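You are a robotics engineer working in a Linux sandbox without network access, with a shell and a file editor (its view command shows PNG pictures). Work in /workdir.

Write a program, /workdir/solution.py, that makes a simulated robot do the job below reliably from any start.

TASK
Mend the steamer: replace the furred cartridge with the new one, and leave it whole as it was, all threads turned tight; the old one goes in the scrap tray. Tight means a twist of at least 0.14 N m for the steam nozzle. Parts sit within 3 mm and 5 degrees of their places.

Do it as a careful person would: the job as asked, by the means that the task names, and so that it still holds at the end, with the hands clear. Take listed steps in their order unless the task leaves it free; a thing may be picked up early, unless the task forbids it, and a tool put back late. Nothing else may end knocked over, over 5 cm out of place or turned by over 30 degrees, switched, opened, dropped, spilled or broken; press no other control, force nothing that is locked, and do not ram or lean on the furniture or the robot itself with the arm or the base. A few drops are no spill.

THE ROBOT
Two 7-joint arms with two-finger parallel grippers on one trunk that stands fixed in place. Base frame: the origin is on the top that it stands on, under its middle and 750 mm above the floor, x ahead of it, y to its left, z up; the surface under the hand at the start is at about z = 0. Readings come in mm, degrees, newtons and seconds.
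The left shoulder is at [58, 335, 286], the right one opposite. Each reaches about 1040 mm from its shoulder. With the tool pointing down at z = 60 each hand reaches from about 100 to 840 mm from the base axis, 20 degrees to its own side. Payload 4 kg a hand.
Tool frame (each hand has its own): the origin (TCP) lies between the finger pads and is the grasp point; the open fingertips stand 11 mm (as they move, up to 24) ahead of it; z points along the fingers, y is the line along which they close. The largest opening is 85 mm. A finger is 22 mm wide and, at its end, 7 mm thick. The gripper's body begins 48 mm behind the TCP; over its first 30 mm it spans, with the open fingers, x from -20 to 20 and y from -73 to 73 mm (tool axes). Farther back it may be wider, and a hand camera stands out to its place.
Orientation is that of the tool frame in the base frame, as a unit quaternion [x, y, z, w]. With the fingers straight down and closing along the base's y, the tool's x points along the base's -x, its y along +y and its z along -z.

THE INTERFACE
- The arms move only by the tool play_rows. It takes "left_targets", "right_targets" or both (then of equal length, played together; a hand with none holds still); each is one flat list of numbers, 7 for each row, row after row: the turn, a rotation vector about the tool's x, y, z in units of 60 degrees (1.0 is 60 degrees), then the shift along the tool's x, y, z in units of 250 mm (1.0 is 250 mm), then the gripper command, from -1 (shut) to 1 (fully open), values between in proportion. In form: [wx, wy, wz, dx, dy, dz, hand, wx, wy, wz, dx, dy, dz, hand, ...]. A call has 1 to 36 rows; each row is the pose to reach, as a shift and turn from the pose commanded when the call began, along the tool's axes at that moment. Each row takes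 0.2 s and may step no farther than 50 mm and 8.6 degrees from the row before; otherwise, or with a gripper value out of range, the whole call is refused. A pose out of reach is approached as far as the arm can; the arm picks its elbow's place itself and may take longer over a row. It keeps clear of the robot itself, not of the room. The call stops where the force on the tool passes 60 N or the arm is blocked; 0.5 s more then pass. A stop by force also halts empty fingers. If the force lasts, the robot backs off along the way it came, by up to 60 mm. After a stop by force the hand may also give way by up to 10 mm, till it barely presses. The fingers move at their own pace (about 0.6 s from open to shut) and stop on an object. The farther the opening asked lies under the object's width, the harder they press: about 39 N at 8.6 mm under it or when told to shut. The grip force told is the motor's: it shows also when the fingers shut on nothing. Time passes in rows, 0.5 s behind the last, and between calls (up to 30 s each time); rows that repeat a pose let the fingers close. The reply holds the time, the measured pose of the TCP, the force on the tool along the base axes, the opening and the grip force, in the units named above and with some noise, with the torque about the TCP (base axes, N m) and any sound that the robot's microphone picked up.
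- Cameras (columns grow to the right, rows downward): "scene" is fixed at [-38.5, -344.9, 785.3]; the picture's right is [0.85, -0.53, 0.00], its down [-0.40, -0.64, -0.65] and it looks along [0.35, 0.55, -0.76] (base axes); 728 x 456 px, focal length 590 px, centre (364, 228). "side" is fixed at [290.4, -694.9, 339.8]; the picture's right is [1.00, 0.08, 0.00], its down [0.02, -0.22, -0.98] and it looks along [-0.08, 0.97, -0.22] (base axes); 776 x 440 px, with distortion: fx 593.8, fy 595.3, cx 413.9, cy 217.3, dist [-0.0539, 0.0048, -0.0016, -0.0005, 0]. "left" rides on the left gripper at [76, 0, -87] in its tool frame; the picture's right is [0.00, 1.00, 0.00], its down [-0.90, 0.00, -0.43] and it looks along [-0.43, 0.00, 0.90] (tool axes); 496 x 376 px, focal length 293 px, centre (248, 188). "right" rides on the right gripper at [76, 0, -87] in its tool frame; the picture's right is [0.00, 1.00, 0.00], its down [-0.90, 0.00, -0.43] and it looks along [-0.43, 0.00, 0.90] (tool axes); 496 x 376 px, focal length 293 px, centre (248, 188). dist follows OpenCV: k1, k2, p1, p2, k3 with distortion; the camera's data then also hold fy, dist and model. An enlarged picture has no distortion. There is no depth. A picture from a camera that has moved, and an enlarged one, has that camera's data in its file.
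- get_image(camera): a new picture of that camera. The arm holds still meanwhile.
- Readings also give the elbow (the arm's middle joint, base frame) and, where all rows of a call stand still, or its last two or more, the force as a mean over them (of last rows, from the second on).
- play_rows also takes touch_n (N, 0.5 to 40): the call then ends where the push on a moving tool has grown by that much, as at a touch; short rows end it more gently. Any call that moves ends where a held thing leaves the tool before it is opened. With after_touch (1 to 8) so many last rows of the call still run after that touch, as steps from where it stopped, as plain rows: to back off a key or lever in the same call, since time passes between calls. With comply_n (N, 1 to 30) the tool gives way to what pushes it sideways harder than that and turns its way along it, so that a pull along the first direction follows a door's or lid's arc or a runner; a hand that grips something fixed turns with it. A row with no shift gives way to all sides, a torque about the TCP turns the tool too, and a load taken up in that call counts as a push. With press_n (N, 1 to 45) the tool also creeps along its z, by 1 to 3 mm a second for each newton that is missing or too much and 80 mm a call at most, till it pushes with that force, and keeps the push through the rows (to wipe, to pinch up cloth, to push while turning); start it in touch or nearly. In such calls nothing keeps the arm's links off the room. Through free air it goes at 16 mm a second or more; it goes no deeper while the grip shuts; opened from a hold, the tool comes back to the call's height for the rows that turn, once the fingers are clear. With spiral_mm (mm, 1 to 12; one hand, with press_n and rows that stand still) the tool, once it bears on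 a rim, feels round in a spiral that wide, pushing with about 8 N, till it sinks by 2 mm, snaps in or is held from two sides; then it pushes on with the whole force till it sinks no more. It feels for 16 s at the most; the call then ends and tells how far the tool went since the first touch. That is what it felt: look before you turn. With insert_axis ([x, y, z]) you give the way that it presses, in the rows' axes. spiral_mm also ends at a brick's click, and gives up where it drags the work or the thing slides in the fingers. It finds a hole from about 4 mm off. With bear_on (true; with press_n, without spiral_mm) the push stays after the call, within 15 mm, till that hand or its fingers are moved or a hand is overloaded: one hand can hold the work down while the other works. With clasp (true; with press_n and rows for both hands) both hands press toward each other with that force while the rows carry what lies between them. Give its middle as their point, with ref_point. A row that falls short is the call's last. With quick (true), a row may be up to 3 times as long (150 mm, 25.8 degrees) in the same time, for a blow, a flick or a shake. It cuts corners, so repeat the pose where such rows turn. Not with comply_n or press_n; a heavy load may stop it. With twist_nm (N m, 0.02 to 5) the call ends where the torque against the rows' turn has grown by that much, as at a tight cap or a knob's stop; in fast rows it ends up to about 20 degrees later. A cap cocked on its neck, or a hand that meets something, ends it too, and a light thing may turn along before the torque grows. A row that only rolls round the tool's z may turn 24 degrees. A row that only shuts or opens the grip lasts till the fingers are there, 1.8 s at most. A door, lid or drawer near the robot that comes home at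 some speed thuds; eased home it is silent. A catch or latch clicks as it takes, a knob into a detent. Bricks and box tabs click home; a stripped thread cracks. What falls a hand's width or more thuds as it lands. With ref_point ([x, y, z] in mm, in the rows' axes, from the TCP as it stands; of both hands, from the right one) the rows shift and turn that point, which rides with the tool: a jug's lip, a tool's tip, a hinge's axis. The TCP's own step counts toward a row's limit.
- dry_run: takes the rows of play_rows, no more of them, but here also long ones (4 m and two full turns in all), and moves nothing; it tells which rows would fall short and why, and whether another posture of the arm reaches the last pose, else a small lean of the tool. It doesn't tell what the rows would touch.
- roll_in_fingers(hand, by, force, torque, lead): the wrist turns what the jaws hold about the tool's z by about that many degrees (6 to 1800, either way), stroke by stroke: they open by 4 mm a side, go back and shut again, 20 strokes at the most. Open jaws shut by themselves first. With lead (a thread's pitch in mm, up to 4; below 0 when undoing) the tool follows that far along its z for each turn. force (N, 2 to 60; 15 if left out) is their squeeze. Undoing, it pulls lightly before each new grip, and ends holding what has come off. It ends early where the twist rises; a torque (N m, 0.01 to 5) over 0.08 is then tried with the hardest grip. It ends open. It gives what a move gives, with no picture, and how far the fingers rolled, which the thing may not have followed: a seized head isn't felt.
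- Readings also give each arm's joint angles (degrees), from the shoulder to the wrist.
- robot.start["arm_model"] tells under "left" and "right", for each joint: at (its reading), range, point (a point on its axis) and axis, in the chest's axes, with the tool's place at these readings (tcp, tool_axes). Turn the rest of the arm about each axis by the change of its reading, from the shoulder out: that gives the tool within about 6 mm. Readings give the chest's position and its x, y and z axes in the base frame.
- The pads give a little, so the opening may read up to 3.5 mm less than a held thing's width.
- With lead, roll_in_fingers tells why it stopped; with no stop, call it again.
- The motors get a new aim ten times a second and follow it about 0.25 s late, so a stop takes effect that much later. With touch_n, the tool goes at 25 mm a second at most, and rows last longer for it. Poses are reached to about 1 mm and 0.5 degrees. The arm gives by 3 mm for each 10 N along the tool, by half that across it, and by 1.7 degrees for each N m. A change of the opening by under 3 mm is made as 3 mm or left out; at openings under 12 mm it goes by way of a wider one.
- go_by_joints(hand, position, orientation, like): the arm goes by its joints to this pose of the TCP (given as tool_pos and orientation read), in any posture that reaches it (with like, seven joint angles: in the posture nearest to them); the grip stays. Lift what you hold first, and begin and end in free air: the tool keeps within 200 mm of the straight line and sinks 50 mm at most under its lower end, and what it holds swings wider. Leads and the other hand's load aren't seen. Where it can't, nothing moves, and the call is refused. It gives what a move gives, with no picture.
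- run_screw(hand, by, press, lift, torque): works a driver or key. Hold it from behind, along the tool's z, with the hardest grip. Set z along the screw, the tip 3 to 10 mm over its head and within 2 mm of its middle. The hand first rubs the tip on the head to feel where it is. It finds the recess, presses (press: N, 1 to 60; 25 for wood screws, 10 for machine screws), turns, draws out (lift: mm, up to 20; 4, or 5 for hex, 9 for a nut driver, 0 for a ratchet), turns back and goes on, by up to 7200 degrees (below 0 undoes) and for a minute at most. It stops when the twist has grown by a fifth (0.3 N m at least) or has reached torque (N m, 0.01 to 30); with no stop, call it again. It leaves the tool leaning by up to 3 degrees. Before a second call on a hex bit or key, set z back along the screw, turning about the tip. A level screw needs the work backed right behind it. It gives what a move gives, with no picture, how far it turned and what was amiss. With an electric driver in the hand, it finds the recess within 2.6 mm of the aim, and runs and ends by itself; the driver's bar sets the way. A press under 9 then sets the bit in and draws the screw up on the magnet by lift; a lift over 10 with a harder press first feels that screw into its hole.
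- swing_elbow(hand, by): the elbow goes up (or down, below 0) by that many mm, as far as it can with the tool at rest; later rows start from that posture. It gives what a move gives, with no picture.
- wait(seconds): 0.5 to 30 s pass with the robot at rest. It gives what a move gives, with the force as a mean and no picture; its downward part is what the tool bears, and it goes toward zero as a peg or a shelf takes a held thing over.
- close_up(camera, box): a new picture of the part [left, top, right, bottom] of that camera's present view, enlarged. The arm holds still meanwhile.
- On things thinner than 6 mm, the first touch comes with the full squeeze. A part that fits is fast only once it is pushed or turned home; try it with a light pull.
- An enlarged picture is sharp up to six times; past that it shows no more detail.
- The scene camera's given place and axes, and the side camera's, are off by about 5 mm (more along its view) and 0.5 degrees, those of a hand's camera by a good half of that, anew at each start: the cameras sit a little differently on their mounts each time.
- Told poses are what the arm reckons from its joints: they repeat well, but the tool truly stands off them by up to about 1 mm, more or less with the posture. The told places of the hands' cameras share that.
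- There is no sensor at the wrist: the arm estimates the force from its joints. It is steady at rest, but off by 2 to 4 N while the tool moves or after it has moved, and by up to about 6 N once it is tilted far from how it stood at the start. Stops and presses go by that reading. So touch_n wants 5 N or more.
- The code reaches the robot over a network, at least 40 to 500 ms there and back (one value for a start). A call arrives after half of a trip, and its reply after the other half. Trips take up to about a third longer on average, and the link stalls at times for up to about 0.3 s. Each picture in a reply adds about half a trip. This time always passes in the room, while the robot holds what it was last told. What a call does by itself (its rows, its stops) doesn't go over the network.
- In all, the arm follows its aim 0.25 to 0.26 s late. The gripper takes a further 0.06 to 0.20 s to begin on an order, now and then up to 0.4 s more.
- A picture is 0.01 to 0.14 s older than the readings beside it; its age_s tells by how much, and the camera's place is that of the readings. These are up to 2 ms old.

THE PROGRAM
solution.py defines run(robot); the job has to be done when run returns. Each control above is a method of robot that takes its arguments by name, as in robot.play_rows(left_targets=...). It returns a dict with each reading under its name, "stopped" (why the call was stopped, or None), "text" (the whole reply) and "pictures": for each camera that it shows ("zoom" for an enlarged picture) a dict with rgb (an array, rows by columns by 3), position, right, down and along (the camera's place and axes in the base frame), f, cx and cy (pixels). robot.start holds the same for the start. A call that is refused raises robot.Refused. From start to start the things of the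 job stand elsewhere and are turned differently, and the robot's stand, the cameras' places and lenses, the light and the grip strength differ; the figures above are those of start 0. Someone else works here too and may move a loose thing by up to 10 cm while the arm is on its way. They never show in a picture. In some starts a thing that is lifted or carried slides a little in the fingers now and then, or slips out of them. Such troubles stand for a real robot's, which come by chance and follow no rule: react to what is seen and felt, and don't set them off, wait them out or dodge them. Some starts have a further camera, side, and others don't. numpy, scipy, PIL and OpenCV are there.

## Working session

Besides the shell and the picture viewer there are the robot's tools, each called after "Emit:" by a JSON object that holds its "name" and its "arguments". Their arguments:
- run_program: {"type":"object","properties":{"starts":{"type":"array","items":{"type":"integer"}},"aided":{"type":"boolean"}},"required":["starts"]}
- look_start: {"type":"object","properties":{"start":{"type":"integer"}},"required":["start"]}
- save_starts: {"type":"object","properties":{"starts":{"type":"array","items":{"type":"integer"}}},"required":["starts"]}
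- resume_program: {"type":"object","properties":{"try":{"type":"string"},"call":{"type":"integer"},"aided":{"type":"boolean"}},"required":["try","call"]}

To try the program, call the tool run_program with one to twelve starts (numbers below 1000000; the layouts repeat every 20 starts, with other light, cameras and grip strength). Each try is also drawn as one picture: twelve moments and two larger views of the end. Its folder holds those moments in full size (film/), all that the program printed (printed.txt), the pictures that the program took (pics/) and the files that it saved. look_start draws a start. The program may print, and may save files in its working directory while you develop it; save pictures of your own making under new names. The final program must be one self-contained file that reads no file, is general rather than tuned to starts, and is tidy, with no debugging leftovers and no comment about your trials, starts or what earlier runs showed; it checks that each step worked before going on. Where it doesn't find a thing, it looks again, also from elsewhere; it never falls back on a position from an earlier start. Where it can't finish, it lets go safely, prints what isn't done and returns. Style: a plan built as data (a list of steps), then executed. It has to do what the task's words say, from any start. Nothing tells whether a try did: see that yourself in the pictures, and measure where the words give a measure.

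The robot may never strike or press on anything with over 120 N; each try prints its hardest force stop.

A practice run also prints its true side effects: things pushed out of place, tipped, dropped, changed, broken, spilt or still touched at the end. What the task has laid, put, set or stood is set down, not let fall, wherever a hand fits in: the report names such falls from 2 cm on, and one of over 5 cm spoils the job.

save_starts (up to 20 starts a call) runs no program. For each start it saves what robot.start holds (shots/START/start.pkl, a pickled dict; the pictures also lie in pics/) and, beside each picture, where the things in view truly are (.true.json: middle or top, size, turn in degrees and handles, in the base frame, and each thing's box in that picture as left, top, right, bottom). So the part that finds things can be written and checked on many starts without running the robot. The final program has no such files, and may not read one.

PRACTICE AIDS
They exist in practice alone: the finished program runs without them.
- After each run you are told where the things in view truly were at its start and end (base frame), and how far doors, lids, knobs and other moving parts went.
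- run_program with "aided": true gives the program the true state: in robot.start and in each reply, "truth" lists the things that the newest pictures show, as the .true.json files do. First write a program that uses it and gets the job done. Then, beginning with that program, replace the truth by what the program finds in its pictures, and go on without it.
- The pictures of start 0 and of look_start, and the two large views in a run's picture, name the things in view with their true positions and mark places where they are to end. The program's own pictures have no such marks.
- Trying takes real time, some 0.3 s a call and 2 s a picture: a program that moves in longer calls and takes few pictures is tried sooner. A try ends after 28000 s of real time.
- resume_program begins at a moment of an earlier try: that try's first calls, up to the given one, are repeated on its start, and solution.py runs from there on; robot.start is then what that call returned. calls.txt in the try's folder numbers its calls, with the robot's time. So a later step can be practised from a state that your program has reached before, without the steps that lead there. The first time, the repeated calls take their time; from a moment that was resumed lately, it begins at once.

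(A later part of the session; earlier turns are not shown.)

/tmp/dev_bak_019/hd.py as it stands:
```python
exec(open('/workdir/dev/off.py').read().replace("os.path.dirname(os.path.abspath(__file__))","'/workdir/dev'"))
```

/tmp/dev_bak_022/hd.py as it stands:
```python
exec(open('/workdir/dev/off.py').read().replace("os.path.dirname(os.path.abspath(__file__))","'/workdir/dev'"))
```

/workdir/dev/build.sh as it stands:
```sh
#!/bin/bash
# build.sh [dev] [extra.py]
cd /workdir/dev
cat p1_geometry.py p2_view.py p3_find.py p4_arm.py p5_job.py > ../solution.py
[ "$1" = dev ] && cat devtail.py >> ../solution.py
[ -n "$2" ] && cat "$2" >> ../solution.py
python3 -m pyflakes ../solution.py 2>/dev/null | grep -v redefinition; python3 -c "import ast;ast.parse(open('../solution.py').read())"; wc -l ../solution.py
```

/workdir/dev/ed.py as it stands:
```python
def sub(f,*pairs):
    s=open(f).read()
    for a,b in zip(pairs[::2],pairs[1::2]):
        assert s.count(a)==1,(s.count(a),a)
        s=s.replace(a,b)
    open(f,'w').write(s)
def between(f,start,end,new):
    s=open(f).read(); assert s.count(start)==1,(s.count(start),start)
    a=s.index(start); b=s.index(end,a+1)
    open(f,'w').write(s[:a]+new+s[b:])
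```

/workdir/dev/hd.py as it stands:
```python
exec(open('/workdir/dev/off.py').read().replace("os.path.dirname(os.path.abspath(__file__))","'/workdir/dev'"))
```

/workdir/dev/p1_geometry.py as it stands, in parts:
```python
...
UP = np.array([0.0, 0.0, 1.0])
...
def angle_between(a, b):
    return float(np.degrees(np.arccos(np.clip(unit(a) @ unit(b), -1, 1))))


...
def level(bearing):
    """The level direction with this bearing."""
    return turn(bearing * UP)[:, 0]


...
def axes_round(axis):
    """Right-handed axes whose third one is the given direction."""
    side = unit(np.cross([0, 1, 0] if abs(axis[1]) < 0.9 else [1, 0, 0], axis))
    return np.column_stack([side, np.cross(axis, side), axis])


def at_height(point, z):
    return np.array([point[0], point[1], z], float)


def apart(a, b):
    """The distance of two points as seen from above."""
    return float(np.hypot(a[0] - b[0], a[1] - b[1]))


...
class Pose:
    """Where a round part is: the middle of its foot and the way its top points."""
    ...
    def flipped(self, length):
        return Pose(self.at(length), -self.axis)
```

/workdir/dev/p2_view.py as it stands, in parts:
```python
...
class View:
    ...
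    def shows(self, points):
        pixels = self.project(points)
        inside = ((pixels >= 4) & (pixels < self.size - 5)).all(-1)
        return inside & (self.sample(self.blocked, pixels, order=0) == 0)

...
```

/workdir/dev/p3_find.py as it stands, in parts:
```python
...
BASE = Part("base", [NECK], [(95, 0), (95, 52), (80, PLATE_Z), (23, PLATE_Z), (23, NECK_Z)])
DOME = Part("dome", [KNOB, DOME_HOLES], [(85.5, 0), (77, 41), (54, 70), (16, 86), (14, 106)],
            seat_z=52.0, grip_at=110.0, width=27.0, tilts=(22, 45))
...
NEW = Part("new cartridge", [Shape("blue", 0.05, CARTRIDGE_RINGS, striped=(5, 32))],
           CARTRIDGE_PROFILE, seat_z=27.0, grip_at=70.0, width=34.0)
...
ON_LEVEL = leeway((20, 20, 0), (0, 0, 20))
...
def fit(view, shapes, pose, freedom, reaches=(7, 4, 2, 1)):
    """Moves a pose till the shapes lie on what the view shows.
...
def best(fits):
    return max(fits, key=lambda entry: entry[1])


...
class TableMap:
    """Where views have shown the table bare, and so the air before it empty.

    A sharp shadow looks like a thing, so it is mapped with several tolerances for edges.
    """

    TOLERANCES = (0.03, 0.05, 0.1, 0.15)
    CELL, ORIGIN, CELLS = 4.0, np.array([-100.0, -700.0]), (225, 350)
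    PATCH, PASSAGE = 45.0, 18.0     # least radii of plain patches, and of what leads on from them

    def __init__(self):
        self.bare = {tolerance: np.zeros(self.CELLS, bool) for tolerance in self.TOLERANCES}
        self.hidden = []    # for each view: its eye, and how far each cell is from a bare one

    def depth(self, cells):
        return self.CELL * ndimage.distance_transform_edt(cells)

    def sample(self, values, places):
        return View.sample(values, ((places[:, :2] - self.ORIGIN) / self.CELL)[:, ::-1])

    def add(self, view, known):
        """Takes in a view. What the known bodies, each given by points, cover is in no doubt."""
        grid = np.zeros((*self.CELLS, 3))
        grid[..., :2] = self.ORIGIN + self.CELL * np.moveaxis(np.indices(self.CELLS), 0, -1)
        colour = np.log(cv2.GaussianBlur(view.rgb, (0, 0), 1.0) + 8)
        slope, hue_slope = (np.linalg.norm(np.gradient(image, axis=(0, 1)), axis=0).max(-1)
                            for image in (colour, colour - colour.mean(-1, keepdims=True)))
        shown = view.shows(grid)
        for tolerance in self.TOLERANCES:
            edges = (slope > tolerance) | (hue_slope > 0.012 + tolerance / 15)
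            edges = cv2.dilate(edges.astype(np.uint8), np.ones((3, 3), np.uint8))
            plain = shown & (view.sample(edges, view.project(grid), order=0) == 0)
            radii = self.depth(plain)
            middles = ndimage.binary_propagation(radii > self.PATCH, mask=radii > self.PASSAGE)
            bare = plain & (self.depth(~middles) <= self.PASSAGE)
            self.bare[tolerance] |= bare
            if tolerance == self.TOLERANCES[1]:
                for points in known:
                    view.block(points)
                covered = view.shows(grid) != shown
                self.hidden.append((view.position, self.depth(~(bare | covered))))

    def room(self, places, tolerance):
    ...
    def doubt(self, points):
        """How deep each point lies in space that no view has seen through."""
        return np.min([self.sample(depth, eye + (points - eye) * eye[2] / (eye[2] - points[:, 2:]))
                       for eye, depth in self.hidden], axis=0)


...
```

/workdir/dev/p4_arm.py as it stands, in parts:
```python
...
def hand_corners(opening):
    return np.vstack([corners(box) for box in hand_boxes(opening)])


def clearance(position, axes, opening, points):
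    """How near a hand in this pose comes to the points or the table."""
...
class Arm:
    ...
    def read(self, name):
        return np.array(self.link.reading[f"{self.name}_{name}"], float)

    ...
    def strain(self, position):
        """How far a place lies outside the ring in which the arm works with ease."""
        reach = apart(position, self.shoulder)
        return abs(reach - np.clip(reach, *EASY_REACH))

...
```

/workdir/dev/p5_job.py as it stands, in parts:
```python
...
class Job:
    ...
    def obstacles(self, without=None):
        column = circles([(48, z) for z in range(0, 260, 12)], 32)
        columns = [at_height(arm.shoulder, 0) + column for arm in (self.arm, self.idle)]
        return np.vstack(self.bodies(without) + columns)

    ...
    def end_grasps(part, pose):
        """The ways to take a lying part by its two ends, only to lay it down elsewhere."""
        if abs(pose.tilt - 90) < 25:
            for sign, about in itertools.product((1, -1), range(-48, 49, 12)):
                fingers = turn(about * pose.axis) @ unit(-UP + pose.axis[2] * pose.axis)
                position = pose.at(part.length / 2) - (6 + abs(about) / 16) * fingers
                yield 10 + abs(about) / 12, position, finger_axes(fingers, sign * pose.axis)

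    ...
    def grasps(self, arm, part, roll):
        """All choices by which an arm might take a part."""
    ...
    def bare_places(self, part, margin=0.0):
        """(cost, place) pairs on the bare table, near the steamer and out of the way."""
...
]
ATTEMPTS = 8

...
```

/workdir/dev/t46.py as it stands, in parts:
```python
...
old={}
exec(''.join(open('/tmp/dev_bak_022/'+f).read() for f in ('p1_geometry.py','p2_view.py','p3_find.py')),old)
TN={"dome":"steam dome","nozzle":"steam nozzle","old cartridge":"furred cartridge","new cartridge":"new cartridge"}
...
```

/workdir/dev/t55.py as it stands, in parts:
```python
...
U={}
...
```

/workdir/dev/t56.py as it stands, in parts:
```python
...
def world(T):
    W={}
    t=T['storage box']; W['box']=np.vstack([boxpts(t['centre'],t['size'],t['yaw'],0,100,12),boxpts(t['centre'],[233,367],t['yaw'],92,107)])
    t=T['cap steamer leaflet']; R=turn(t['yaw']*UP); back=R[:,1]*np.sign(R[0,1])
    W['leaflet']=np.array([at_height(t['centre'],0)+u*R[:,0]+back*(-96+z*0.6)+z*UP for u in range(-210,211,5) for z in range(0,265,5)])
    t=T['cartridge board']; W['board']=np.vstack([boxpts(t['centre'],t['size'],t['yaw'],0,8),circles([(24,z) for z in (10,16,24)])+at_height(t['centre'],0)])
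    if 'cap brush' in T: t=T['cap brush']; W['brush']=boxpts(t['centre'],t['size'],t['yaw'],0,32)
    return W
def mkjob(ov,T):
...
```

```bash
cd /workdir/dev; cat t56.py; cat inj.py; cat i5.py; cat devtail.py
```

```text
exec(open('/workdir/dev/t55.py').read().split("\nif __name__")[0])
def boxpts(c,size,yaw,z0,z1,taper=0,step=5):
    P=[]
    for z in np.linspace(z0,z1,max(2,int((z1-z0)/step)+1)):
        h=np.array(size[:2])/2-taper*(z1-z)/(z1-z0)
        for a in (0,1):
            for s in (1,-1):
                u=np.arange(-h[1-a],h[1-a],step); p=np.zeros((len(u),3)); p[:,a]=s*h[a]; p[:,1-a]=u; p[:,2]=z; P.append(p)
    return np.vstack(P)@turn(yaw*UP).T+at_height(c,0)
def world(T):
    W={}
    t=T['storage box']; W['box']=np.vstack([boxpts(t['centre'],t['size'],t['yaw'],0,100,12),boxpts(t['centre'],[233,367],t['yaw'],92,107)])
    t=T['cap steamer leaflet']; R=turn(t['yaw']*UP); back=R[:,1]*np.sign(R[0,1])
    W['leaflet']=np.array([at_height(t['centre'],0)+u*R[:,0]+back*(-96+z*0.6)+z*UP for u in range(-210,211,5) for z in range(0,265,5)])
    t=T['cartridge board']; W['board']=np.vstack([boxpts(t['centre'],t['size'],t['yaw'],0,8),circles([(24,z) for z in (10,16,24)])+at_height(t['centre'],0)])
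    if 'cap brush' in T: t=T['cap brush']; W['brush']=boxpts(t['centre'],t['size'],t['yaw'],0,32)
    return W
def mkjob(ov,T):
    j=Job.__new__(Job); j.table=TableMap()
    j.arm,j.idle=Arm.__new__(Arm),Arm.__new__(Arm); j.arm.shoulder=np.array([58,-335,286.]); j.idle.shoulder=np.array([58,335,286.])
    c=np.array(T['cap steamer']['centre']); j.spoilt=[]; j.mounted=[BASE]
    j.poses={BASE:Pose(at_height(c,0))}
    t=T['scrap tray']; j.tray=np.array([at_height(p,30) for p in cv2.boxPoints((tuple(t['centre'][:2]),tuple(t['size'][:2]),t['yaw']))])
    j.poses[DOME]=Pose(at_height(c,52)); t=T['new cartridge']
    for e in ov: j.table.add(mk(e),j.bodies())
    del j.poses[DOME]
    return j
def attempts(j,pose,W,n=4):
    j.poses[NEW]=pose; j.spoilt=[]; out=[]
    if j.idle.strain(pose.foot)<j.arm.strain(pose.foot): j.arm,j.idle=j.idle,j.arm
    pts=np.vstack(list(W.values()))
    for k in range(n):
        ch=j.grasps(j.arm,NEW,0)+j.grasps(j.idle,NEW,0)
        if not ch: out.append('none'); break
        c=min(ch,key=lambda c:c.cost)
        room=min(clearance(c.position-b*c.axes[:,2],c.axes,c.opening,pts) for b in (0,20,45,70))
        out.append(('E' if c.opening>80 else 'S')+f"{angle_between(c.axes[:,2],-UP):.0f}"+('+' if room>0.5 else 'x'))
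        if room>0.5: break
        j.spoilt.append((c.position,c.axes))
    return ' '.join(out)
if __name__=='__main__':
  DOUBT=float(sys.argv[1]); rng=np.random.default_rng(0)
  from collections import Counter
  C={}
  for s in list(U)[int(sys.argv[2])::3]:
    ov,T=U[s]
    if 'storage box' not in T: continue
    j=mkjob(ov,T); W=world(T)
    for kind in ('box','box','leaflet','board','free','free'):
        for _ in range(200):
            if kind=='free': m=np.array([rng.uniform(150,430),rng.uniform(-200,380),17]); ax=level(rng.uniform(0,360))
            else:
                low=W[kind][W[kind][:,2]<18]; p=low[rng.integers(len(low))]; ax=level(rng.uniform(0,360)); m=at_height(p,17)+rng.uniform(17.5,24)*np.cross(UP,ax)
                if m[0]>450 or m[0]<130 or m[1]>T['storage box']['centre'][1]-100: continue
            pose=Pose(m-35*ax,ax); j.poses.pop(NEW,None)
            t=T['cap steamer leaflet']; l=(m-t['centre'])@turn(t['yaw']*UP)
            if abs(l[0])<215 and abs(l[1])<100: continue
            allp=np.vstack([*W.values(),j.obstacles()]); loc=(allp-pose.foot)@axes_round(ax)
            if ((np.hypot(loc[:,0],loc[:,1])<17)&(loc[:,2]>0)&(loc[:,2]<70)).any() or apart(m,j.poses[BASE].foot)<115 or apart(m,j.tray.mean(0))<65 or (kind!='board' and apart(m,T['cartridge board']['centre'])<50): continue
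            a=attempts(j,pose,W); C.setdefault(kind,[]).append(a if a.split()[0][-1]=='+' else f'{s} {m.round()[:2]} {bearing_of(ax):.0f}: '+a); break
  for k,v in C.items():
      print(k,len(v),'first ok',sum(':' not in a for a in v),'ok',sum(a[-1]=='+' for a in v),'ends',sum(a.split()[-1][0]=='E' for a in v),[a for a in v if ':' in a])

# ======== development: let a part fall on its way
_rng = np.random.default_rng()
_DROPS = []
_init0 = Job.__init__
def _init(self, robot):
    global _job
    _init0(self, robot); _job = self
    _DROPS[:] = [list(d) for d in _choose_drops(_rng)]
    LOG("DROPS", [(d[0].name, *d[1:]) for d in _DROPS])
Job.__init__ = _init
_play1 = Arm.play
def _play_drop(self, poses, **o):
    for d in _DROPS:
        part, step, dist = d
        if self.held is part and (not o or dist < 0 and "press_n" not in o) and len(poses) > 1 and step in _where():
            base = _job.poses[BASE].foot
            pts = [self.position] + [p for p, _ in poses]
            r = [apart(p, base) - dist for p in pts]
            if dist < 0:
                if max(apart(p, base) for p in pts) > 8: continue
                r = [p[2] - self.hold.foot[2] + dist for p in pts]
            for i in range(len(poses)):
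                if r[i] * r[i + 1] <= 0 and r[i] != r[i + 1]:
                    _DROPS.remove(d)
                    s = r[i] / (r[i] - r[i + 1])
                    _play1(self, poses[:i] + [(pts[i] + s * (pts[i + 1] - pts[i]), poses[i][1])])
                    LOG("!!!!! TROUBLE INJECT", part.name, dist)
                    self.grip(min(part.width + 15, 85)); self.grip(0.0)
                    LOG("!!!!! TROUBLE INJECT did not fall")
                    return True
    return _play1(self, poses, **o)
Arm.play = _play_drop
def _choose_drops(rng):
    return []
_grasps0 = Job.grasps
_deny = {}
def _grasps(self, part, pose, roll):
    if abs(pose.tilt - 90) < 25 and apart(_deny.setdefault(part, pose.foot), pose.foot) < 20:
        return []
    return _grasps0(self, part, pose, roll)
Job.grasps = _grasps
def _choose_drops(rng):
    return [(NOZZLE, "screw_on", 30.0)]


# ======== development wrapper
import pickle as _pk, traceback as _tb, sys as _sys
np.set_printoptions(precision=2, suppress=True, linewidth=220)
_truth = {}
def LOG(*a):
    with open("log.txt", "a") as f: f.write(" ".join(map(str, a)) + "\n")
_rec = []
_call = Link.call
def _where():
    names = []
    f = _sys._getframe(2)
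    while f and f.f_code.co_name not in ("attempt", "run"):
        names.append(f.f_code.co_name); f = f.f_back
    return ">".join(n for n in names[::-1] if n not in ("play", "_play", "<lambda>", "act", "move", "look") and not n.startswith("_"))
def _logged(self, control, **kw):
    r = _call(self, control, **kw)
    _rec.append((control, kw, r, _where()))
    for t in r.get("truth") or []:
        if "centre" in t and "size" in t: _truth[t["name"]] = t
    if control == "dry_run": LOG(f"  dry {_where()} {r['text'][:150]}")
    elif control in ("get_image", "close_up"): LOG(f"#{self.robot._n} pic {_where()}")
    elif control != "play_rows": LOG(f"#{self.robot._n} {control} {r['text'][:600]}")
    return r
Link.call = _logged
_play0 = Arm.play
def _play(self, poses, **o):
    try: return _play0(self, poses, **o)
    finally:
        r = self.link.reading; p, R = self.measured(); yaw, lean = yaw_and_lean(R)
        extra = [x[:200] for x in r["text"].split("\n") if not x.startswith(("left_", "right_", "chest", "time_s", "left joints", "right joints"))]
        LOG(f"#{self.link.robot._n} {_rec[-1][3]} {self.name[0]} t={r['time_s']} p={p} e={p - poses[-1][0]} y={yaw:.0f} l={lean[:2]} F={self.read('contact_force')} Tz={self.read('wrist_torque')[2]} w={self.read('grip_width')} q7={self.read('joint angles')[6]:.0f} {o or ''} {extra or ''}")
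Arm.play = _play
_TN = {DOME: "steam dome", NOZZLE: "steam nozzle", OLD: "furred cartridge", NEW: "new cartridge", BASE: "cap steamer"}
def _tr(part):
    t = _truth.get(_TN[part])
    return f"TRUE c={t['centre']} tilt={t['tilt']} yaw={t['yaw']}" if t else ""
_fit0 = fit
_q = []
def fit(*a, **k):
    r = _fit0(*a, **k); _q.append(round(r[1], 2)); return r
_sight0 = Job.sight
def _sight(self, part, guess=None):
    _q.clear(); ok = _sight0(self, part, guess); p = self.poses.get(part)
    LOG("   SIGHT", part.name, ok, len(_q), _q[0], max(_q), *([p.at(part.length / 2), f"tilt={p.tilt:.1f}"] if ok else []), _tr(part)); return ok
Job.sight = _sight
_mh0 = Arm.measure_hold
def _mh(self):
    _q.clear(); b = self.hold; r = _mh0(self); p = self.held_pose()
    LOG("   HOLD", self.held.name, len(_q), max(_q), b.foot, b.axis, "->", self.hold.foot, self.hold.axis, p.at(self.held.length / 2), f"tilt={p.tilt:.1f}", _tr(self.held)); return r
Arm.measure_hold = _mh
_cm0 = camera_mount
def camera_mount(s, h):
    r = _cm0(s, h); LOG("   MOUNT", *r, _q[-4:], _tr(BASE)); return r
_sp0 = Job.press
def _sp(self, part, force):
    r = _sp0(self, part, force); LOG("   PROUD", r, _tr(part)); return r
Job.press = _sp
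_att0 = attempt
def attempt(name, action, *a):
    LOG("=====", name)
    def act(*a):
        try: action(*a)
        except Trouble as t: LOG("!!!!! TROUBLE", t); raise
        except Exception: LOG("!!!!! TROUBLE CRASH", _tb.format_exc()[-1500:]); raise
    return _att0(name, act, *a)
_run0 = run
def run(robot):
    try: _run0(robot)
    except Exception: print(_tb.format_exc()[-700:]); LOG(_tb.format_exc())
    finally: _pk.dump((robot.start, _rec), open("rec.pkl", "wb"))
```

```bash
cd /workdir/dev; cat t55.py | head -40; cat > t57.py <<'E'
exec(open('/workdir/dev/t56.py').read().split("\nif __name__")[0])
rng=np.random.default_rng(0)
for s in list(U)[0::8]:
    ov,T=U[s]
    if 'storage box' not in T: continue
    j=mkjob(ov,T); W=world(T)
    n=0
    while n<3:
        m=np.array([rng.uniform(150,430),rng.uniform(-200,380),17]); ax=level(rng.uniform(0,360))
        pose=Pose(m-35*ax,ax); j.poses.pop(NEW,None)
        allp=np.vstack([*W.values(),j.obstacles()]); loc=(allp-pose.foot)@axes_round(ax)
        if ((np.hypot(loc[:,0],loc[:,1])<17)&(loc[:,2]>0)&(loc[:,2]<70)).any() or apart(m,j.poses[BASE].foot)<115 or apart(m,j.tray.mean(0))<65 or apart(m,T['cartridge board']['centre'])<50: continue
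        n+=1
        j.poses[NEW]=pose
        if j.idle.strain(pose.foot)<j.arm.strain(pose.foot): j.arm,j.idle=j.idle,j.arm
        ch=j.grasps(j.arm,NEW,0)+j.grasps(j.idle,NEW,0)
        out=[]
        for kind in (0,1):
            c=[c for c in ch if (c.opening>80)==kind]
            if not c: out.append('none'); continue
            c=min(c,key=lambda c:c.cost)
            pts=c.position+hand_corners(c.opening)@c.axes.T; pts=pts[pts[:,2]<125]; d=j.table.doubt(pts)
            out.append(f"{'SE'[kind]} cost {c.cost:.1f} tilt {angle_between(c.axes[:,2],-UP):.0f} doubt {d.max():.0f} at {pts[d.argmax()].round()} room {clearance(c.position,c.axes,c.opening,j.obstacles(NEW)):.0f}")
        print(s,m.round()[:2],'|'.join(out))
E
python3 t57.py
```

```text
exec(open('/workdir/dev/hd.py').read())
D=pickle.load(open('/tmp/overviews.pkl','rb'))
U={}
for r,x in D.items(): U.setdefault(r.split('start')[1],x)
U['2808']=D['032_start2808']
def tmap(ov):
    m=TableMap()
    for e in ov: m.add(mk(e))
    return m
if __name__=='__main__':
  ims=[]
  for s in sys.argv[1:]:
    m=tmap(U[s][0]); g=np.zeros((*m.CELLS,3)); g[...,:2]=m.ORIGIN+4*np.moveaxis(np.indices(m.CELLS),0,-1)
    im=np.zeros((*m.CELLS,3),np.uint8)
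    for k,t in enumerate(m.TOLERANCES[::-1]): im[m.bare[t]]=[(90,0,0),(0,0,200),(0,200,200),(255,255,255)][k]
    row=[im]
    for z in (20,100):
        g[...,2]=z; d=m.doubt(g.reshape(-1,3)).reshape(m.CELLS); row.append(cv2.applyColorMap(np.clip(d*4,0,255).astype(np.uint8),cv2.COLORMAP_VIRIDIS))
    for im in row:
        for n,t in U[s][1].items():
            if t['centre'][2]<0: continue
            c=(np.array(t['centre'][:2])-m.ORIGIN)/4
            cv2.polylines(im,[np.round(cv2.boxPoints((tuple(c),tuple(np.array(t['size'][:2])/4),t['yaw']))[:,::-1]).astype(np.int32)],True,(0,160,0) if im is row[0] else (0,0,255),1)
    ims.append(np.hstack([cv2.resize(i[15:185,30:320],None,fx=1.45,fy=1.45) for i in row]))
  cv2.imwrite('/tmp/a.png',np.vstack(ims))
13 [ 390. -181.] S cost 4.1 tilt 0 doubt 50 at [ 443. -126.  124.] room 12|E cost 1.3 tilt 24 doubt 0 at [ 370. -221.   24.] room 11
13 [199. 301.] S cost 0.8 tilt 0 doubt 39 at [311. 356. 105.] room 12|E cost 11.0 tilt 24 doubt 32 at [242. 217.  70.] room 11
13 [322.  23.] none|none
7 [352. 105.] S cost -11.8 tilt 0 doubt 0 at [388.  91.  26.] room 12|E cost 1.5 tilt 0 doubt 0 at [347. 148.  28.] room 13
7 [286. 316.] S cost 1.9 tilt 0 doubt 46 at [249. 383. 124.] room 12|none
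7 [250. 131.] S cost -11.8 tilt 0 doubt 0 at [287. 120.  26.] room 12|E cost 8.5 tilt 24 doubt 24 at [218. 200.  64.] room 11
114 [399. -68.] S cost 17.0 tilt 0 doubt 63 at [475. -59. 124.] room 12|E cost 6.3 tilt 24 doubt 17 at [434.   1. 123.] room 11
114 [217. 308.] S cost -1.1 tilt 0 doubt 29 at [288. 363. 105.] room 12|E cost 5.9 tilt 24 doubt 15 at [231. 216.  70.] room 11
114 [373. -66.] none|E cost 10.7 tilt 12 doubt 32 at [456. -82. 117.] room 10
6 [206. 346.] S cost 4.6 tilt 15 doubt 31 at [268. 386.  80.] room 7|E cost 22.6 tilt 0 doubt 74 at [210. 411. 118.] room 16
6 [273. 354.] none|E cost 38.1 tilt 0 doubt 100 at [319. 400. 118.] room 3
6 [269. 160.] S cost 5.2 tilt 0 doubt 22 at [273. 132.  56.] room 1|E cost 2.2 tilt 12 doubt 14 at [227. 173.  15.] room 13
44 [416.  67.] S cost 18.3 tilt 0 doubt 57 at [489.  71.  77.] room 2|E cost 29.2 tilt 0 doubt 57 at [479.  50. 101.] room 2
44 [ 411. -133.] none|E cost 19.5 tilt 12 doubt 58 at [483. -96. 107.] room 13
44 [410. 361.] none|E cost 11.2 tilt 24 doubt 28 at [367. 358.  64.] room 9
52 [392. 369.] S cost 24.5 tilt 0 doubt 121 at [345. 430. 124.] room 12|E cost 16.2 tilt 36 doubt 39 at [317. 380.  64.] room 9
52 [192. 364.] S cost 23.4 tilt 0 doubt 109 at [174. 438. 124.] room 12|E cost 38.8 tilt 0 doubt 138 at [241. 462.  99.] room 16
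52 [380.  78.] S cost -4.4 tilt 0 doubt 25 at [453.  75.  77.] room 12|E cost 19.6 tilt 12 doubt 37 at [460.  90.  87.] room 5
2707 [362.  97.] S cost -10.9 tilt 0 doubt 0 at [371. 124.  26.] room 12|E cost -3.0 tilt 0 doubt 3 at [437.  84. 123.] room 16
2707 [169. 288.] S cost 12.8 tilt 0 doubt 47 at [ 94. 305. 124.] room 1|E cost 8.9 tilt 12 doubt 21 at [241. 187.  76.] room 13
2707 [231. 140.] S cost 1.5 tilt 0 doubt 41 at [243. 209.  56.] room 12|E cost -1.7 tilt 12 doubt 1 at [247. 169. 106.] room 13
```

```bash
cd /workdir/dev; sed -i 's/for e in ov: m.add(mk(e))/for e in ov: m.add(mk(e),[])/' t55.py; python3 t55.py 2707 2808 114 52
```

```text
(no output)
```

View /tmp/a.png

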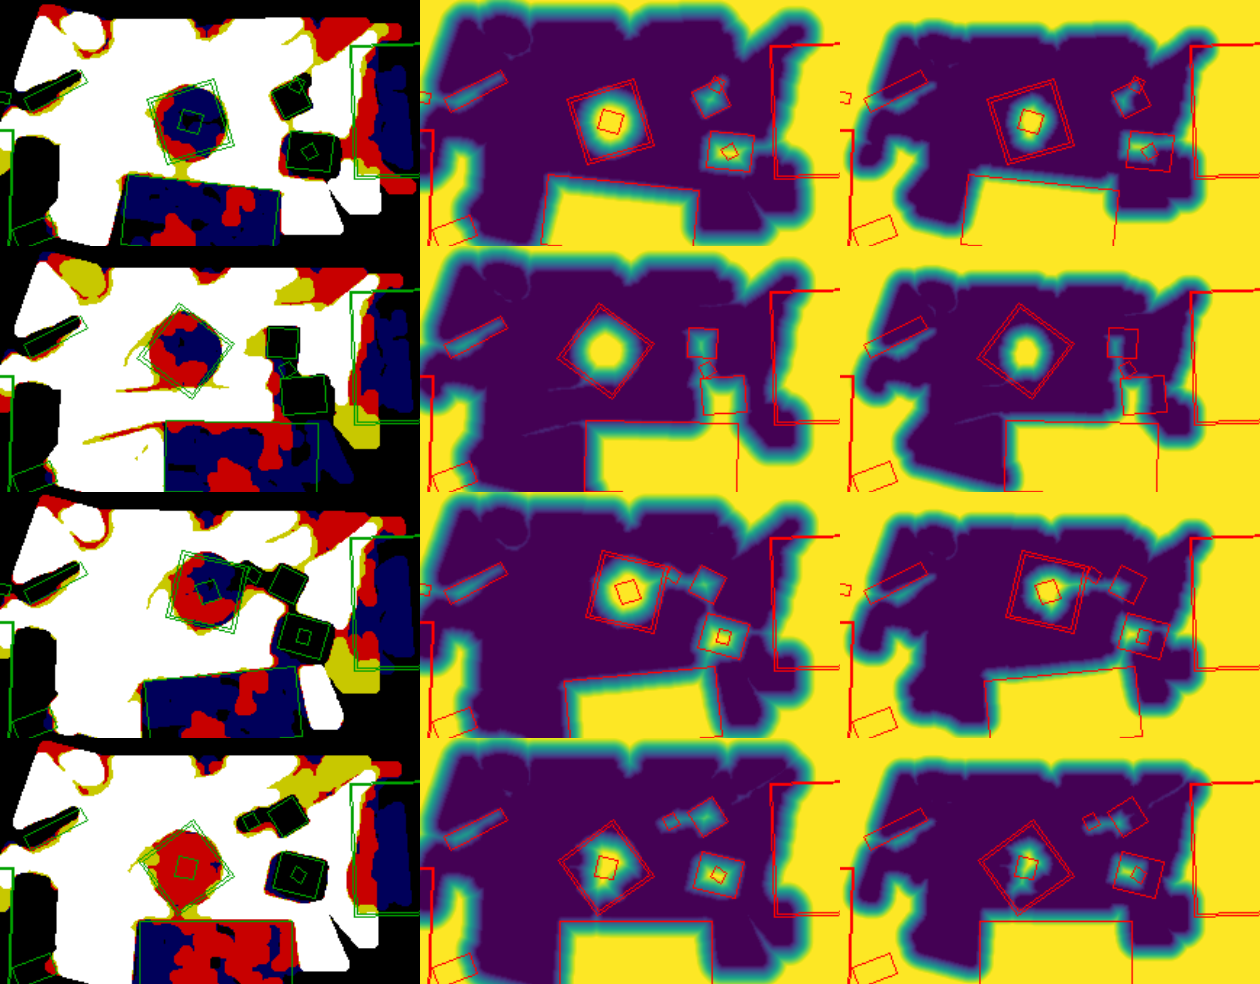

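```bash
cd /workdir/dev; cat > t58.py <<'E'
exec(open('/workdir/dev/t56.py').read().split("\nif __name__")[0])
for s in list(U):
    ov,T=U[s]
    t=T['new cartridge']
    if 'storage box' not in T or t['tilt']<45: continue
    j=mkjob(ov,T); W=world(T)
    v=mk(ov[1]); m=np.array(t['centre'])
    r=[fit(v,NEW.shapes,Pose(m-35*level(a),level(a)),ON_LEVEL) for a in range(0,180,30)]
    p,q=best(r); res=[]
    for pose in (p,p.flipped(70)):
        j.poses[NEW]=pose
        if j.idle.strain(pose.foot)<j.arm.strain(pose.foot): j.arm,j.idle=j.idle,j.arm
        ch=j.grasps(j.arm,NEW,0)+j.grasps(j.idle,NEW,0)
        out=[]
        for kind in (0,1):
            c=[c for c in ch if (c.opening>80)==kind]
            if not c: out.append('none'); continue
            c=min(c,key=lambda c:c.cost)
            out.append(f"{'SE'[kind]}{c.cost:.0f}/{angle_between(c.axes[:,2],-UP):.0f}")
        res.append(' '.join(out))
    print(s,m.round(),round(q,2),res)
E
python3 t58.py
```

```text
16 [237. 292.  17.] 0.78 ['S1/0 E6/12', 'S15/0 E6/12']
18 [254. 120.  17.] 0.66 ['none E12/36', 'S-2/0 E12/36']
19 [227. 298.  17.] 0.85 ['S4/0 E7/12', 'S14/0 E7/12']
108 [299. 211.  33.] 0.58 ['S-6/0 E17/0', 'S6/15 E17/0']
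114 [188. 118.  17.] 0.88 ['none E11/12', 'S2/15 E11/12']
118 [254. 120.  17.] 0.63 ['none E13/36', 'S-7/0 E13/36']
119 [227. 298.  17.] 0.78 ['S4/0 E7/12', 'S14/0 E7/12']
1 [116. 237.  17.] 0.83 ['none E17/48', 'S10/15 E17/48']
6 [252. 169.  17.] 0.6 ['S4/0 E6/0', 'S-7/0 E6/0']
10 [121. 244.  17.] 0.81 ['none E17/48', 'S4/15 E17/48']
14 [188. 118.  17.] 0.92 ['none E12/12', 'S4/15 E12/12']
3 [294. 150.  17.] 0.64 ['S-8/0 E6/12', 'S-7/0 E6/12']
41 [116. 237.  17.] 0.61 ['none E14/48', 'S10/15 E14/48']
43 [294. 151.  17.] 0.76 ['S-7/0 E6/12', 'S-7/0 E6/12']
46 [252. 169.  17.] 0.69 ['S2/0 E6/0', 'S-9/0 E6/0']
48 [299. 211.  33.] 0.54 ['S-6/0 E12/0', 'S2/15 E12/0']
50 [121. 244.  17.] 0.79 ['none E18/36', 'S4/0 E18/36']
52 [188. 111.  17.] 0.66 ['S-3/0 E4/0', 'S-2/0 E4/0']
54 [188. 118.  17.] 0.98 ['none E13/12', 'S4/0 E13/12']
56 [237. 292.  17.] 0.83 ['S1/0 E6/0', 'S15/0 E6/0']
58 [254. 120.  17.] 0.71 ['none E13/24', 'S-4/0 E13/24']
59 [227. 298.  17.] 0.79 ['S4/0 E8/12', 'S14/0 E8/12']
2808 [299. 211.  33.] 0.55 ['S-7/0 E17/0', 'S5/15 E17/0']
```

```bash
cd /workdir/dev; sed -i 's/yield 10 + abs(about) \/ 12, position/yield 18 + abs(about) \/ 12, position/' p5_job.py; sed -i 's/n=4)/n=7)/' t56.py; (python3 t56.py 0.3 0 > /tmp/o0 &) ; python3 t56.py 0.3 1 > /tmp/o1; sleep 20; cut -c1-900 /tmp/o0 /tmp/o1
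```

```text
box 22 first ok 11 ok 18 ends 21 ['17 [178. 383.] 179: S0x S0x S0x E0x E0x S0x E0x', '4 [134. 383.] 179: S0x S0x S30x S0x S0x S0x S0x', '4 [402. 389.] 175: S0x E36+', '9 [417. 489.] 178: S0x E36+', '6 [435. 394.] -173: S0x E36+', '45 [430. 443.] -163: E48x E48x E48x E36x E48x E48x E48x', '45 [144. 430.] 179: S0x S0x S0x S0x E0x S0x E0x', '48 [433. 391.] -167: S0x E36+', '51 [422. 390.] -173: S0x E36+', '51 [308. 388.] 178: S0x E48+', '2707 [431. 391.] -173: S0x E36+']
leaflet 17 first ok 10 ok 16 ends 15 ['17 [433. 123.] 89: S0x E36+', '4 [450. 186.] 103: S0x S0x E12+', '9 [448. 265.] 86: S0x E36+', '3 [448. -45.] 77: S0x E24+', '45 [427. -76.] 89: S0x E24+', '48 [435. 147.] 87: S0x S0x S0x S0x S0x S0x S0x', '54 [424. 158.] 103: S0x S0x S0x E12+']
board 17 first ok 16 ok 17 ends 4 ['45 [212. 295.] -2: S0x E0+']
free 34 first ok 31 ok 31 ends 8 ['3 [281. 299.] 140: none', '48 [203. 323.] -69: S0x E0x S0x E0x E12x S0x E0x', '57 [284. 370.] 137: S15x S30x E48x E48x S30x E48x S30x']
box 26 first ok 14 ok 21 ends 24 ['18 [416. 388.] -171: S0x E48+', '18 [144. 383.] -178: S0x S0x S0x S30x S0x S0x S0x', '11 [307. 386.] -173: S0x E36+', '105 [137. 430.] -172: S0x S0x S0x E0x S0x E0x E0x', '114 [366. 386.] 176: S0x E48+', '10 [448. 399.] -126: S0x E12x E48x E48x E12x E48x E12x', '40 [430. 393.] -161: S0x E24+', '43 [162. 381.] 177: S0x S0x S0x S0x E12x S0x S0x', '52 [446. 399.] -145: E12x E48x E48x E36x E48x E48x E36x', '55 [309. 388.] -176: S0x E36+', '55 [296. 386.] 175: S0x E36+', '2808 [324. 387.] 180: S0x E36+']
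leaflet 17 first ok 12 ok 17 ends 13 ['18 [ 436. -181.] 78: S15x E36+', '11 [ 446. -190.] 83: S15x S15+', '118 [ 443. -155.] 73: S15x E36+', '43 [ 446. -107.] 86: S15x E24+', '55 [442. 180.] 97: S0x E36+']
board 17 first ok 17 ok 17 ends 1 []
free 34 first ok 31 ok 32 ends 11 ['114 [264. 331.] -152: S0x E36+', '55 [166. 362.] -77: E12x E48x E0x E48x E0x E0x E48x', '58 [189. 360.] 162: S0x S0x S0x S0x S0x S0x S0x']
```

```bash
cd /workdir/dev; cp p3_find.py /tmp/p3_before_tall.py; cat > e1.py <<'E'
from ed import *
import re
s=open('p3_find.py').read()
s=s.replace('''                covered = view.shows(grid) != shown
                self.hidden.append((view.position, self.depth(~(bare | covered))))
''','''                unseen = ~bare & (view.shows(grid) == shown)
                wide = unseen & (self.depth(self.depth(unseen) < self.WIDE) < 1.5 * self.WIDE)
                self.hidden.append((view.position, self.depth(unseen), self.depth(wide)))
''')
s=s.replace('''        return np.min([self.sample(depth, eye + (points - eye) * eye[2] / (eye[2] - points[:, 2:]))
                       for eye, depth in self.hidden], axis=0)
''','''        depths = []
        for eye, unseen, wide in self.hidden:
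            places = eye + (points - eye) * eye[2] / (eye[2] - points[:, 2:])
            depths.append(np.where(points[:, 2] < self.WIDE, self.sample(unseen, places),
                                   self.sample(wide, places)))
        return np.min(depths, axis=0)
''')
s=s.replace('''of what leads on from them
''','''of what leads on from them
    WIDE = 48.0                     # what hides less of the table is taken to be no taller either
''')
open('p3_find.py','w').write(s)
E
PYTHONPATH=. python3 e1.py; sed -i 's/yield 18 + abs(about) \/ 12, position/yield 11 + abs(about) \/ 12, position/' p5_job.py;  (python3 t56.py 0.3 0 > /tmp/o0 &) ; python3 t56.py 0.3 1 > /tmp/o1; sleep 15; cut -c1-500 /tmp/o0 /tmp/o1; python3 t58.py
```

```text
box 22 first ok 18 ok 18 ends 20 ['17 [178. 383.] 179: S0x S0x E0x S0x E0x S0x E0x', '4 [134. 383.] 179: S0x S0x S30x S0x S0x S0x S0x', '45 [430. 443.] -163: E48x E48x E48x E36x E48x E48x E48x', '45 [144. 430.] 179: S0x S0x S0x S0x E0x E0x S0x']
leaflet 17 first ok 14 ok 16 ends 15 ['4 [450. 186.] 103: S0x E12+', '48 [435. 147.] 87: S0x S0x S0x S0x S0x S0x S0x', '54 [424. 158.] 103: S0x S0x E12+']
board 17 first ok 16 ok 17 ends 6 ['45 [212. 295.] -2: S0x E0+']
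free 34 first ok 31 ok 31 ends 11 ['3 [281. 299.] 140: none', '48 [203. 323.] -69: S0x E0x E12x E0x S0x E0x S0x', '57 [284. 370.] 137: S15x E48x S30x E48x E48x S30x S30x']
box 26 first ok 21 ok 21 ends 25 ['18 [144. 383.] -178: S0x S0x S0x S30x S0x S0x E48x', '105 [137. 430.] -172: S0x S0x E0x S0x E0x E0x S0x', '10 [448. 399.] -126: E12x E48x E12x E48x E48x E12x E48x', '43 [162. 381.] 177: S0x S0x S0x S0x E12x S0x E12x', '52 [446. 399.] -145: E12x E48x E48x E36x E48x E48x E36x']
leaflet 17 first ok 16 ok 17 ends 13 ['11 [ 446. -190.] 83: S15x S15+']
board 17 first ok 17 ok 17 ends 3 []
free 34 first ok 32 ok 32 ends 12 ['55 [166. 362.] -77: E12x E48x E0x E48x E0x E0x E48x', '58 [189. 360.] 162: S0x S0x S0x S0x S0x S0x S0x']
16 [237. 292.  17.] 0.78 ['S1/0 E6/12', 'S15/0 E6/12']
18 [254. 120.  17.] 0.66 ['none E13/36', 'S-2/0 E13/36']
19 [227. 298.  17.] 0.85 ['S4/0 E8/12', 'S14/0 E8/12']
108 [299. 211.  33.] 0.58 ['S-6/0 E18/0', 'S6/15 E18/0']
114 [188. 118.  17.] 0.88 ['none E12/12', 'S2/15 E12/12']
118 [254. 120.  17.] 0.63 ['none E14/36', 'S-9/0 E14/36']
119 [227. 298.  17.] 0.78 ['S4/0 E8/12', 'S14/0 E8/12']
1 [116. 237.  17.] 0.83 ['none E18/48', 'S10/15 E18/48']
6 [252. 169.  17.] 0.6 ['S1/0 E7/0', 'S-7/0 E7/0']
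10 [121. 244.  17.] 0.81 ['none E18/48', 'S4/15 E18/48']
14 [188. 118.  17.] 0.92 ['none E13/12', 'S3/0 E13/12']
3 [294. 150.  17.] 0.64 ['S-8/0 E7/12', 'S-7/0 E7/12']
41 [116. 237.  17.] 0.61 ['none E15/48', 'S10/15 E15/48']
43 [294. 151.  17.] 0.76 ['S-7/0 E7/12', 'S-7/0 E7/12']
46 [252. 169.  17.] 0.69 ['S0/0 E7/0', 'S-9/0 E7/0']
48 [299. 211.  33.] 0.54 ['S-6/0 E13/0', 'S2/15 E13/0']
50 [121. 244.  17.] 0.79 ['none E19/36', 'S4/0 E19/36']
52 [188. 111.  17.] 0.66 ['S-8/0 E5/0', 'S-2/0 E5/0']
54 [188. 118.  17.] 0.98 ['none E14/12', 'S3/0 E14/12']
56 [237. 292.  17.] 0.83 ['S1/0 E7/0', 'S15/0 E7/0']
58 [254. 120.  17.] 0.71 ['none E14/24', 'S-4/0 E14/24']
59 [227. 298.  17.] 0.79 ['S4/0 E9/12', 'S14/0 E9/12']
2808 [299. 211.  33.] 0.55 ['S-7/0 E18/0', 'S5/15 E18/0']
```

```bash
cd /workdir/dev; cp /tmp/p3_before_tall.py p3_find.py; sed -i 's/yield 11 + abs(about) \/ 12, position/yield 12 + abs(about) \/ 12, position/' p5_job.py; sed -i 's/^ATTEMPTS = 8/ATTEMPTS = 10/' p5_job.py
cat > t59.py <<'E'
exec(open('/workdir/dev/t56.py').read().split("\nif __name__")[0])
for s in list(U):
    ov,T=U[s]
    if 'storage box' not in T: continue
    j=mkjob(ov,T); j.poses[DOME]=Pose(at_height(j.poses[BASE].foot,52))
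    t=T['new cartridge']; j.poses[NEW]=Pose(at_height(t['centre'],0))
    del j.poses[DOME]
    b=j.bare_places(DOME)
    print(s,len(b),b[0][1][:2] if b else None,end=' | ')
E
python3 t59.py; ./build.sh dev; awk 'length>100' p[1345]*.py p2_view.py
```

```text
13 2 [ 360. -310.] | 15 5 [ 330. -300.] | 16 5 [ 370. -250.] | 17 5 [ 330. -260.] | 18 3 [ 330. -310.] | 19 1 [340. 100.] | 4 5 [ 360. -250.] | 5 5 [ 320. -240.] | 7 4 [ 320. -280.] | 9 5 [ 340. -180.] | 11 5 [ 360. -300.] | 100 3 [ 460. -300.] | 104 5 [ 360. -240.] | 105 5 [ 320. -240.] | 108 5 [ 410. -250.] | 113 5 [ 400. -290.] | 114 5 [ 370. -260.] | 115 5 [ 310. -240.] | 117 2 [ 330. -300.] | 118 5 [ 320. -240.] | 119 1 [340.  90.] | 0 2 [ 450. -310.] | 2 5 [ 420. -240.] | 1 5 [ 400. -230.] | 6 5 [ 310. -210.] | 10 5 [ 360. -220.] | 14 5 [ 370. -250.] | 3 5 [ 410. -300.] | 40 5 [ 390. -280.] | 41 5 [ 370. -160.] | 42 5 [ 360. -220.] | 43 5 [ 410. -290.] | 44 5 [ 360. -240.] | 45 5 [ 330. -240.] | 46 5 [ 330. -200.] | 47 3 [ 340. -300.] | 48 5 [ 380. -260.] | 49 5 [ 370. -160.] | 50 5 [ 310. -210.] | 51 5 [ 340. -230.] | 52 5 [ 400. -310.] | 53 5 [ 340. -220.] | 54 5 [ 380. -270.] | 55 5 [ 320. -240.] | 56 5 [ 450. -290.] | 57 5 [ 320. -270.] | 58 5 [ 340. -300.] | 59 1 [340. 110.] | 2707 4 [ 330. -290.] | 2808 5 [ 350. -270.] | 1702 ../solution.py
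```

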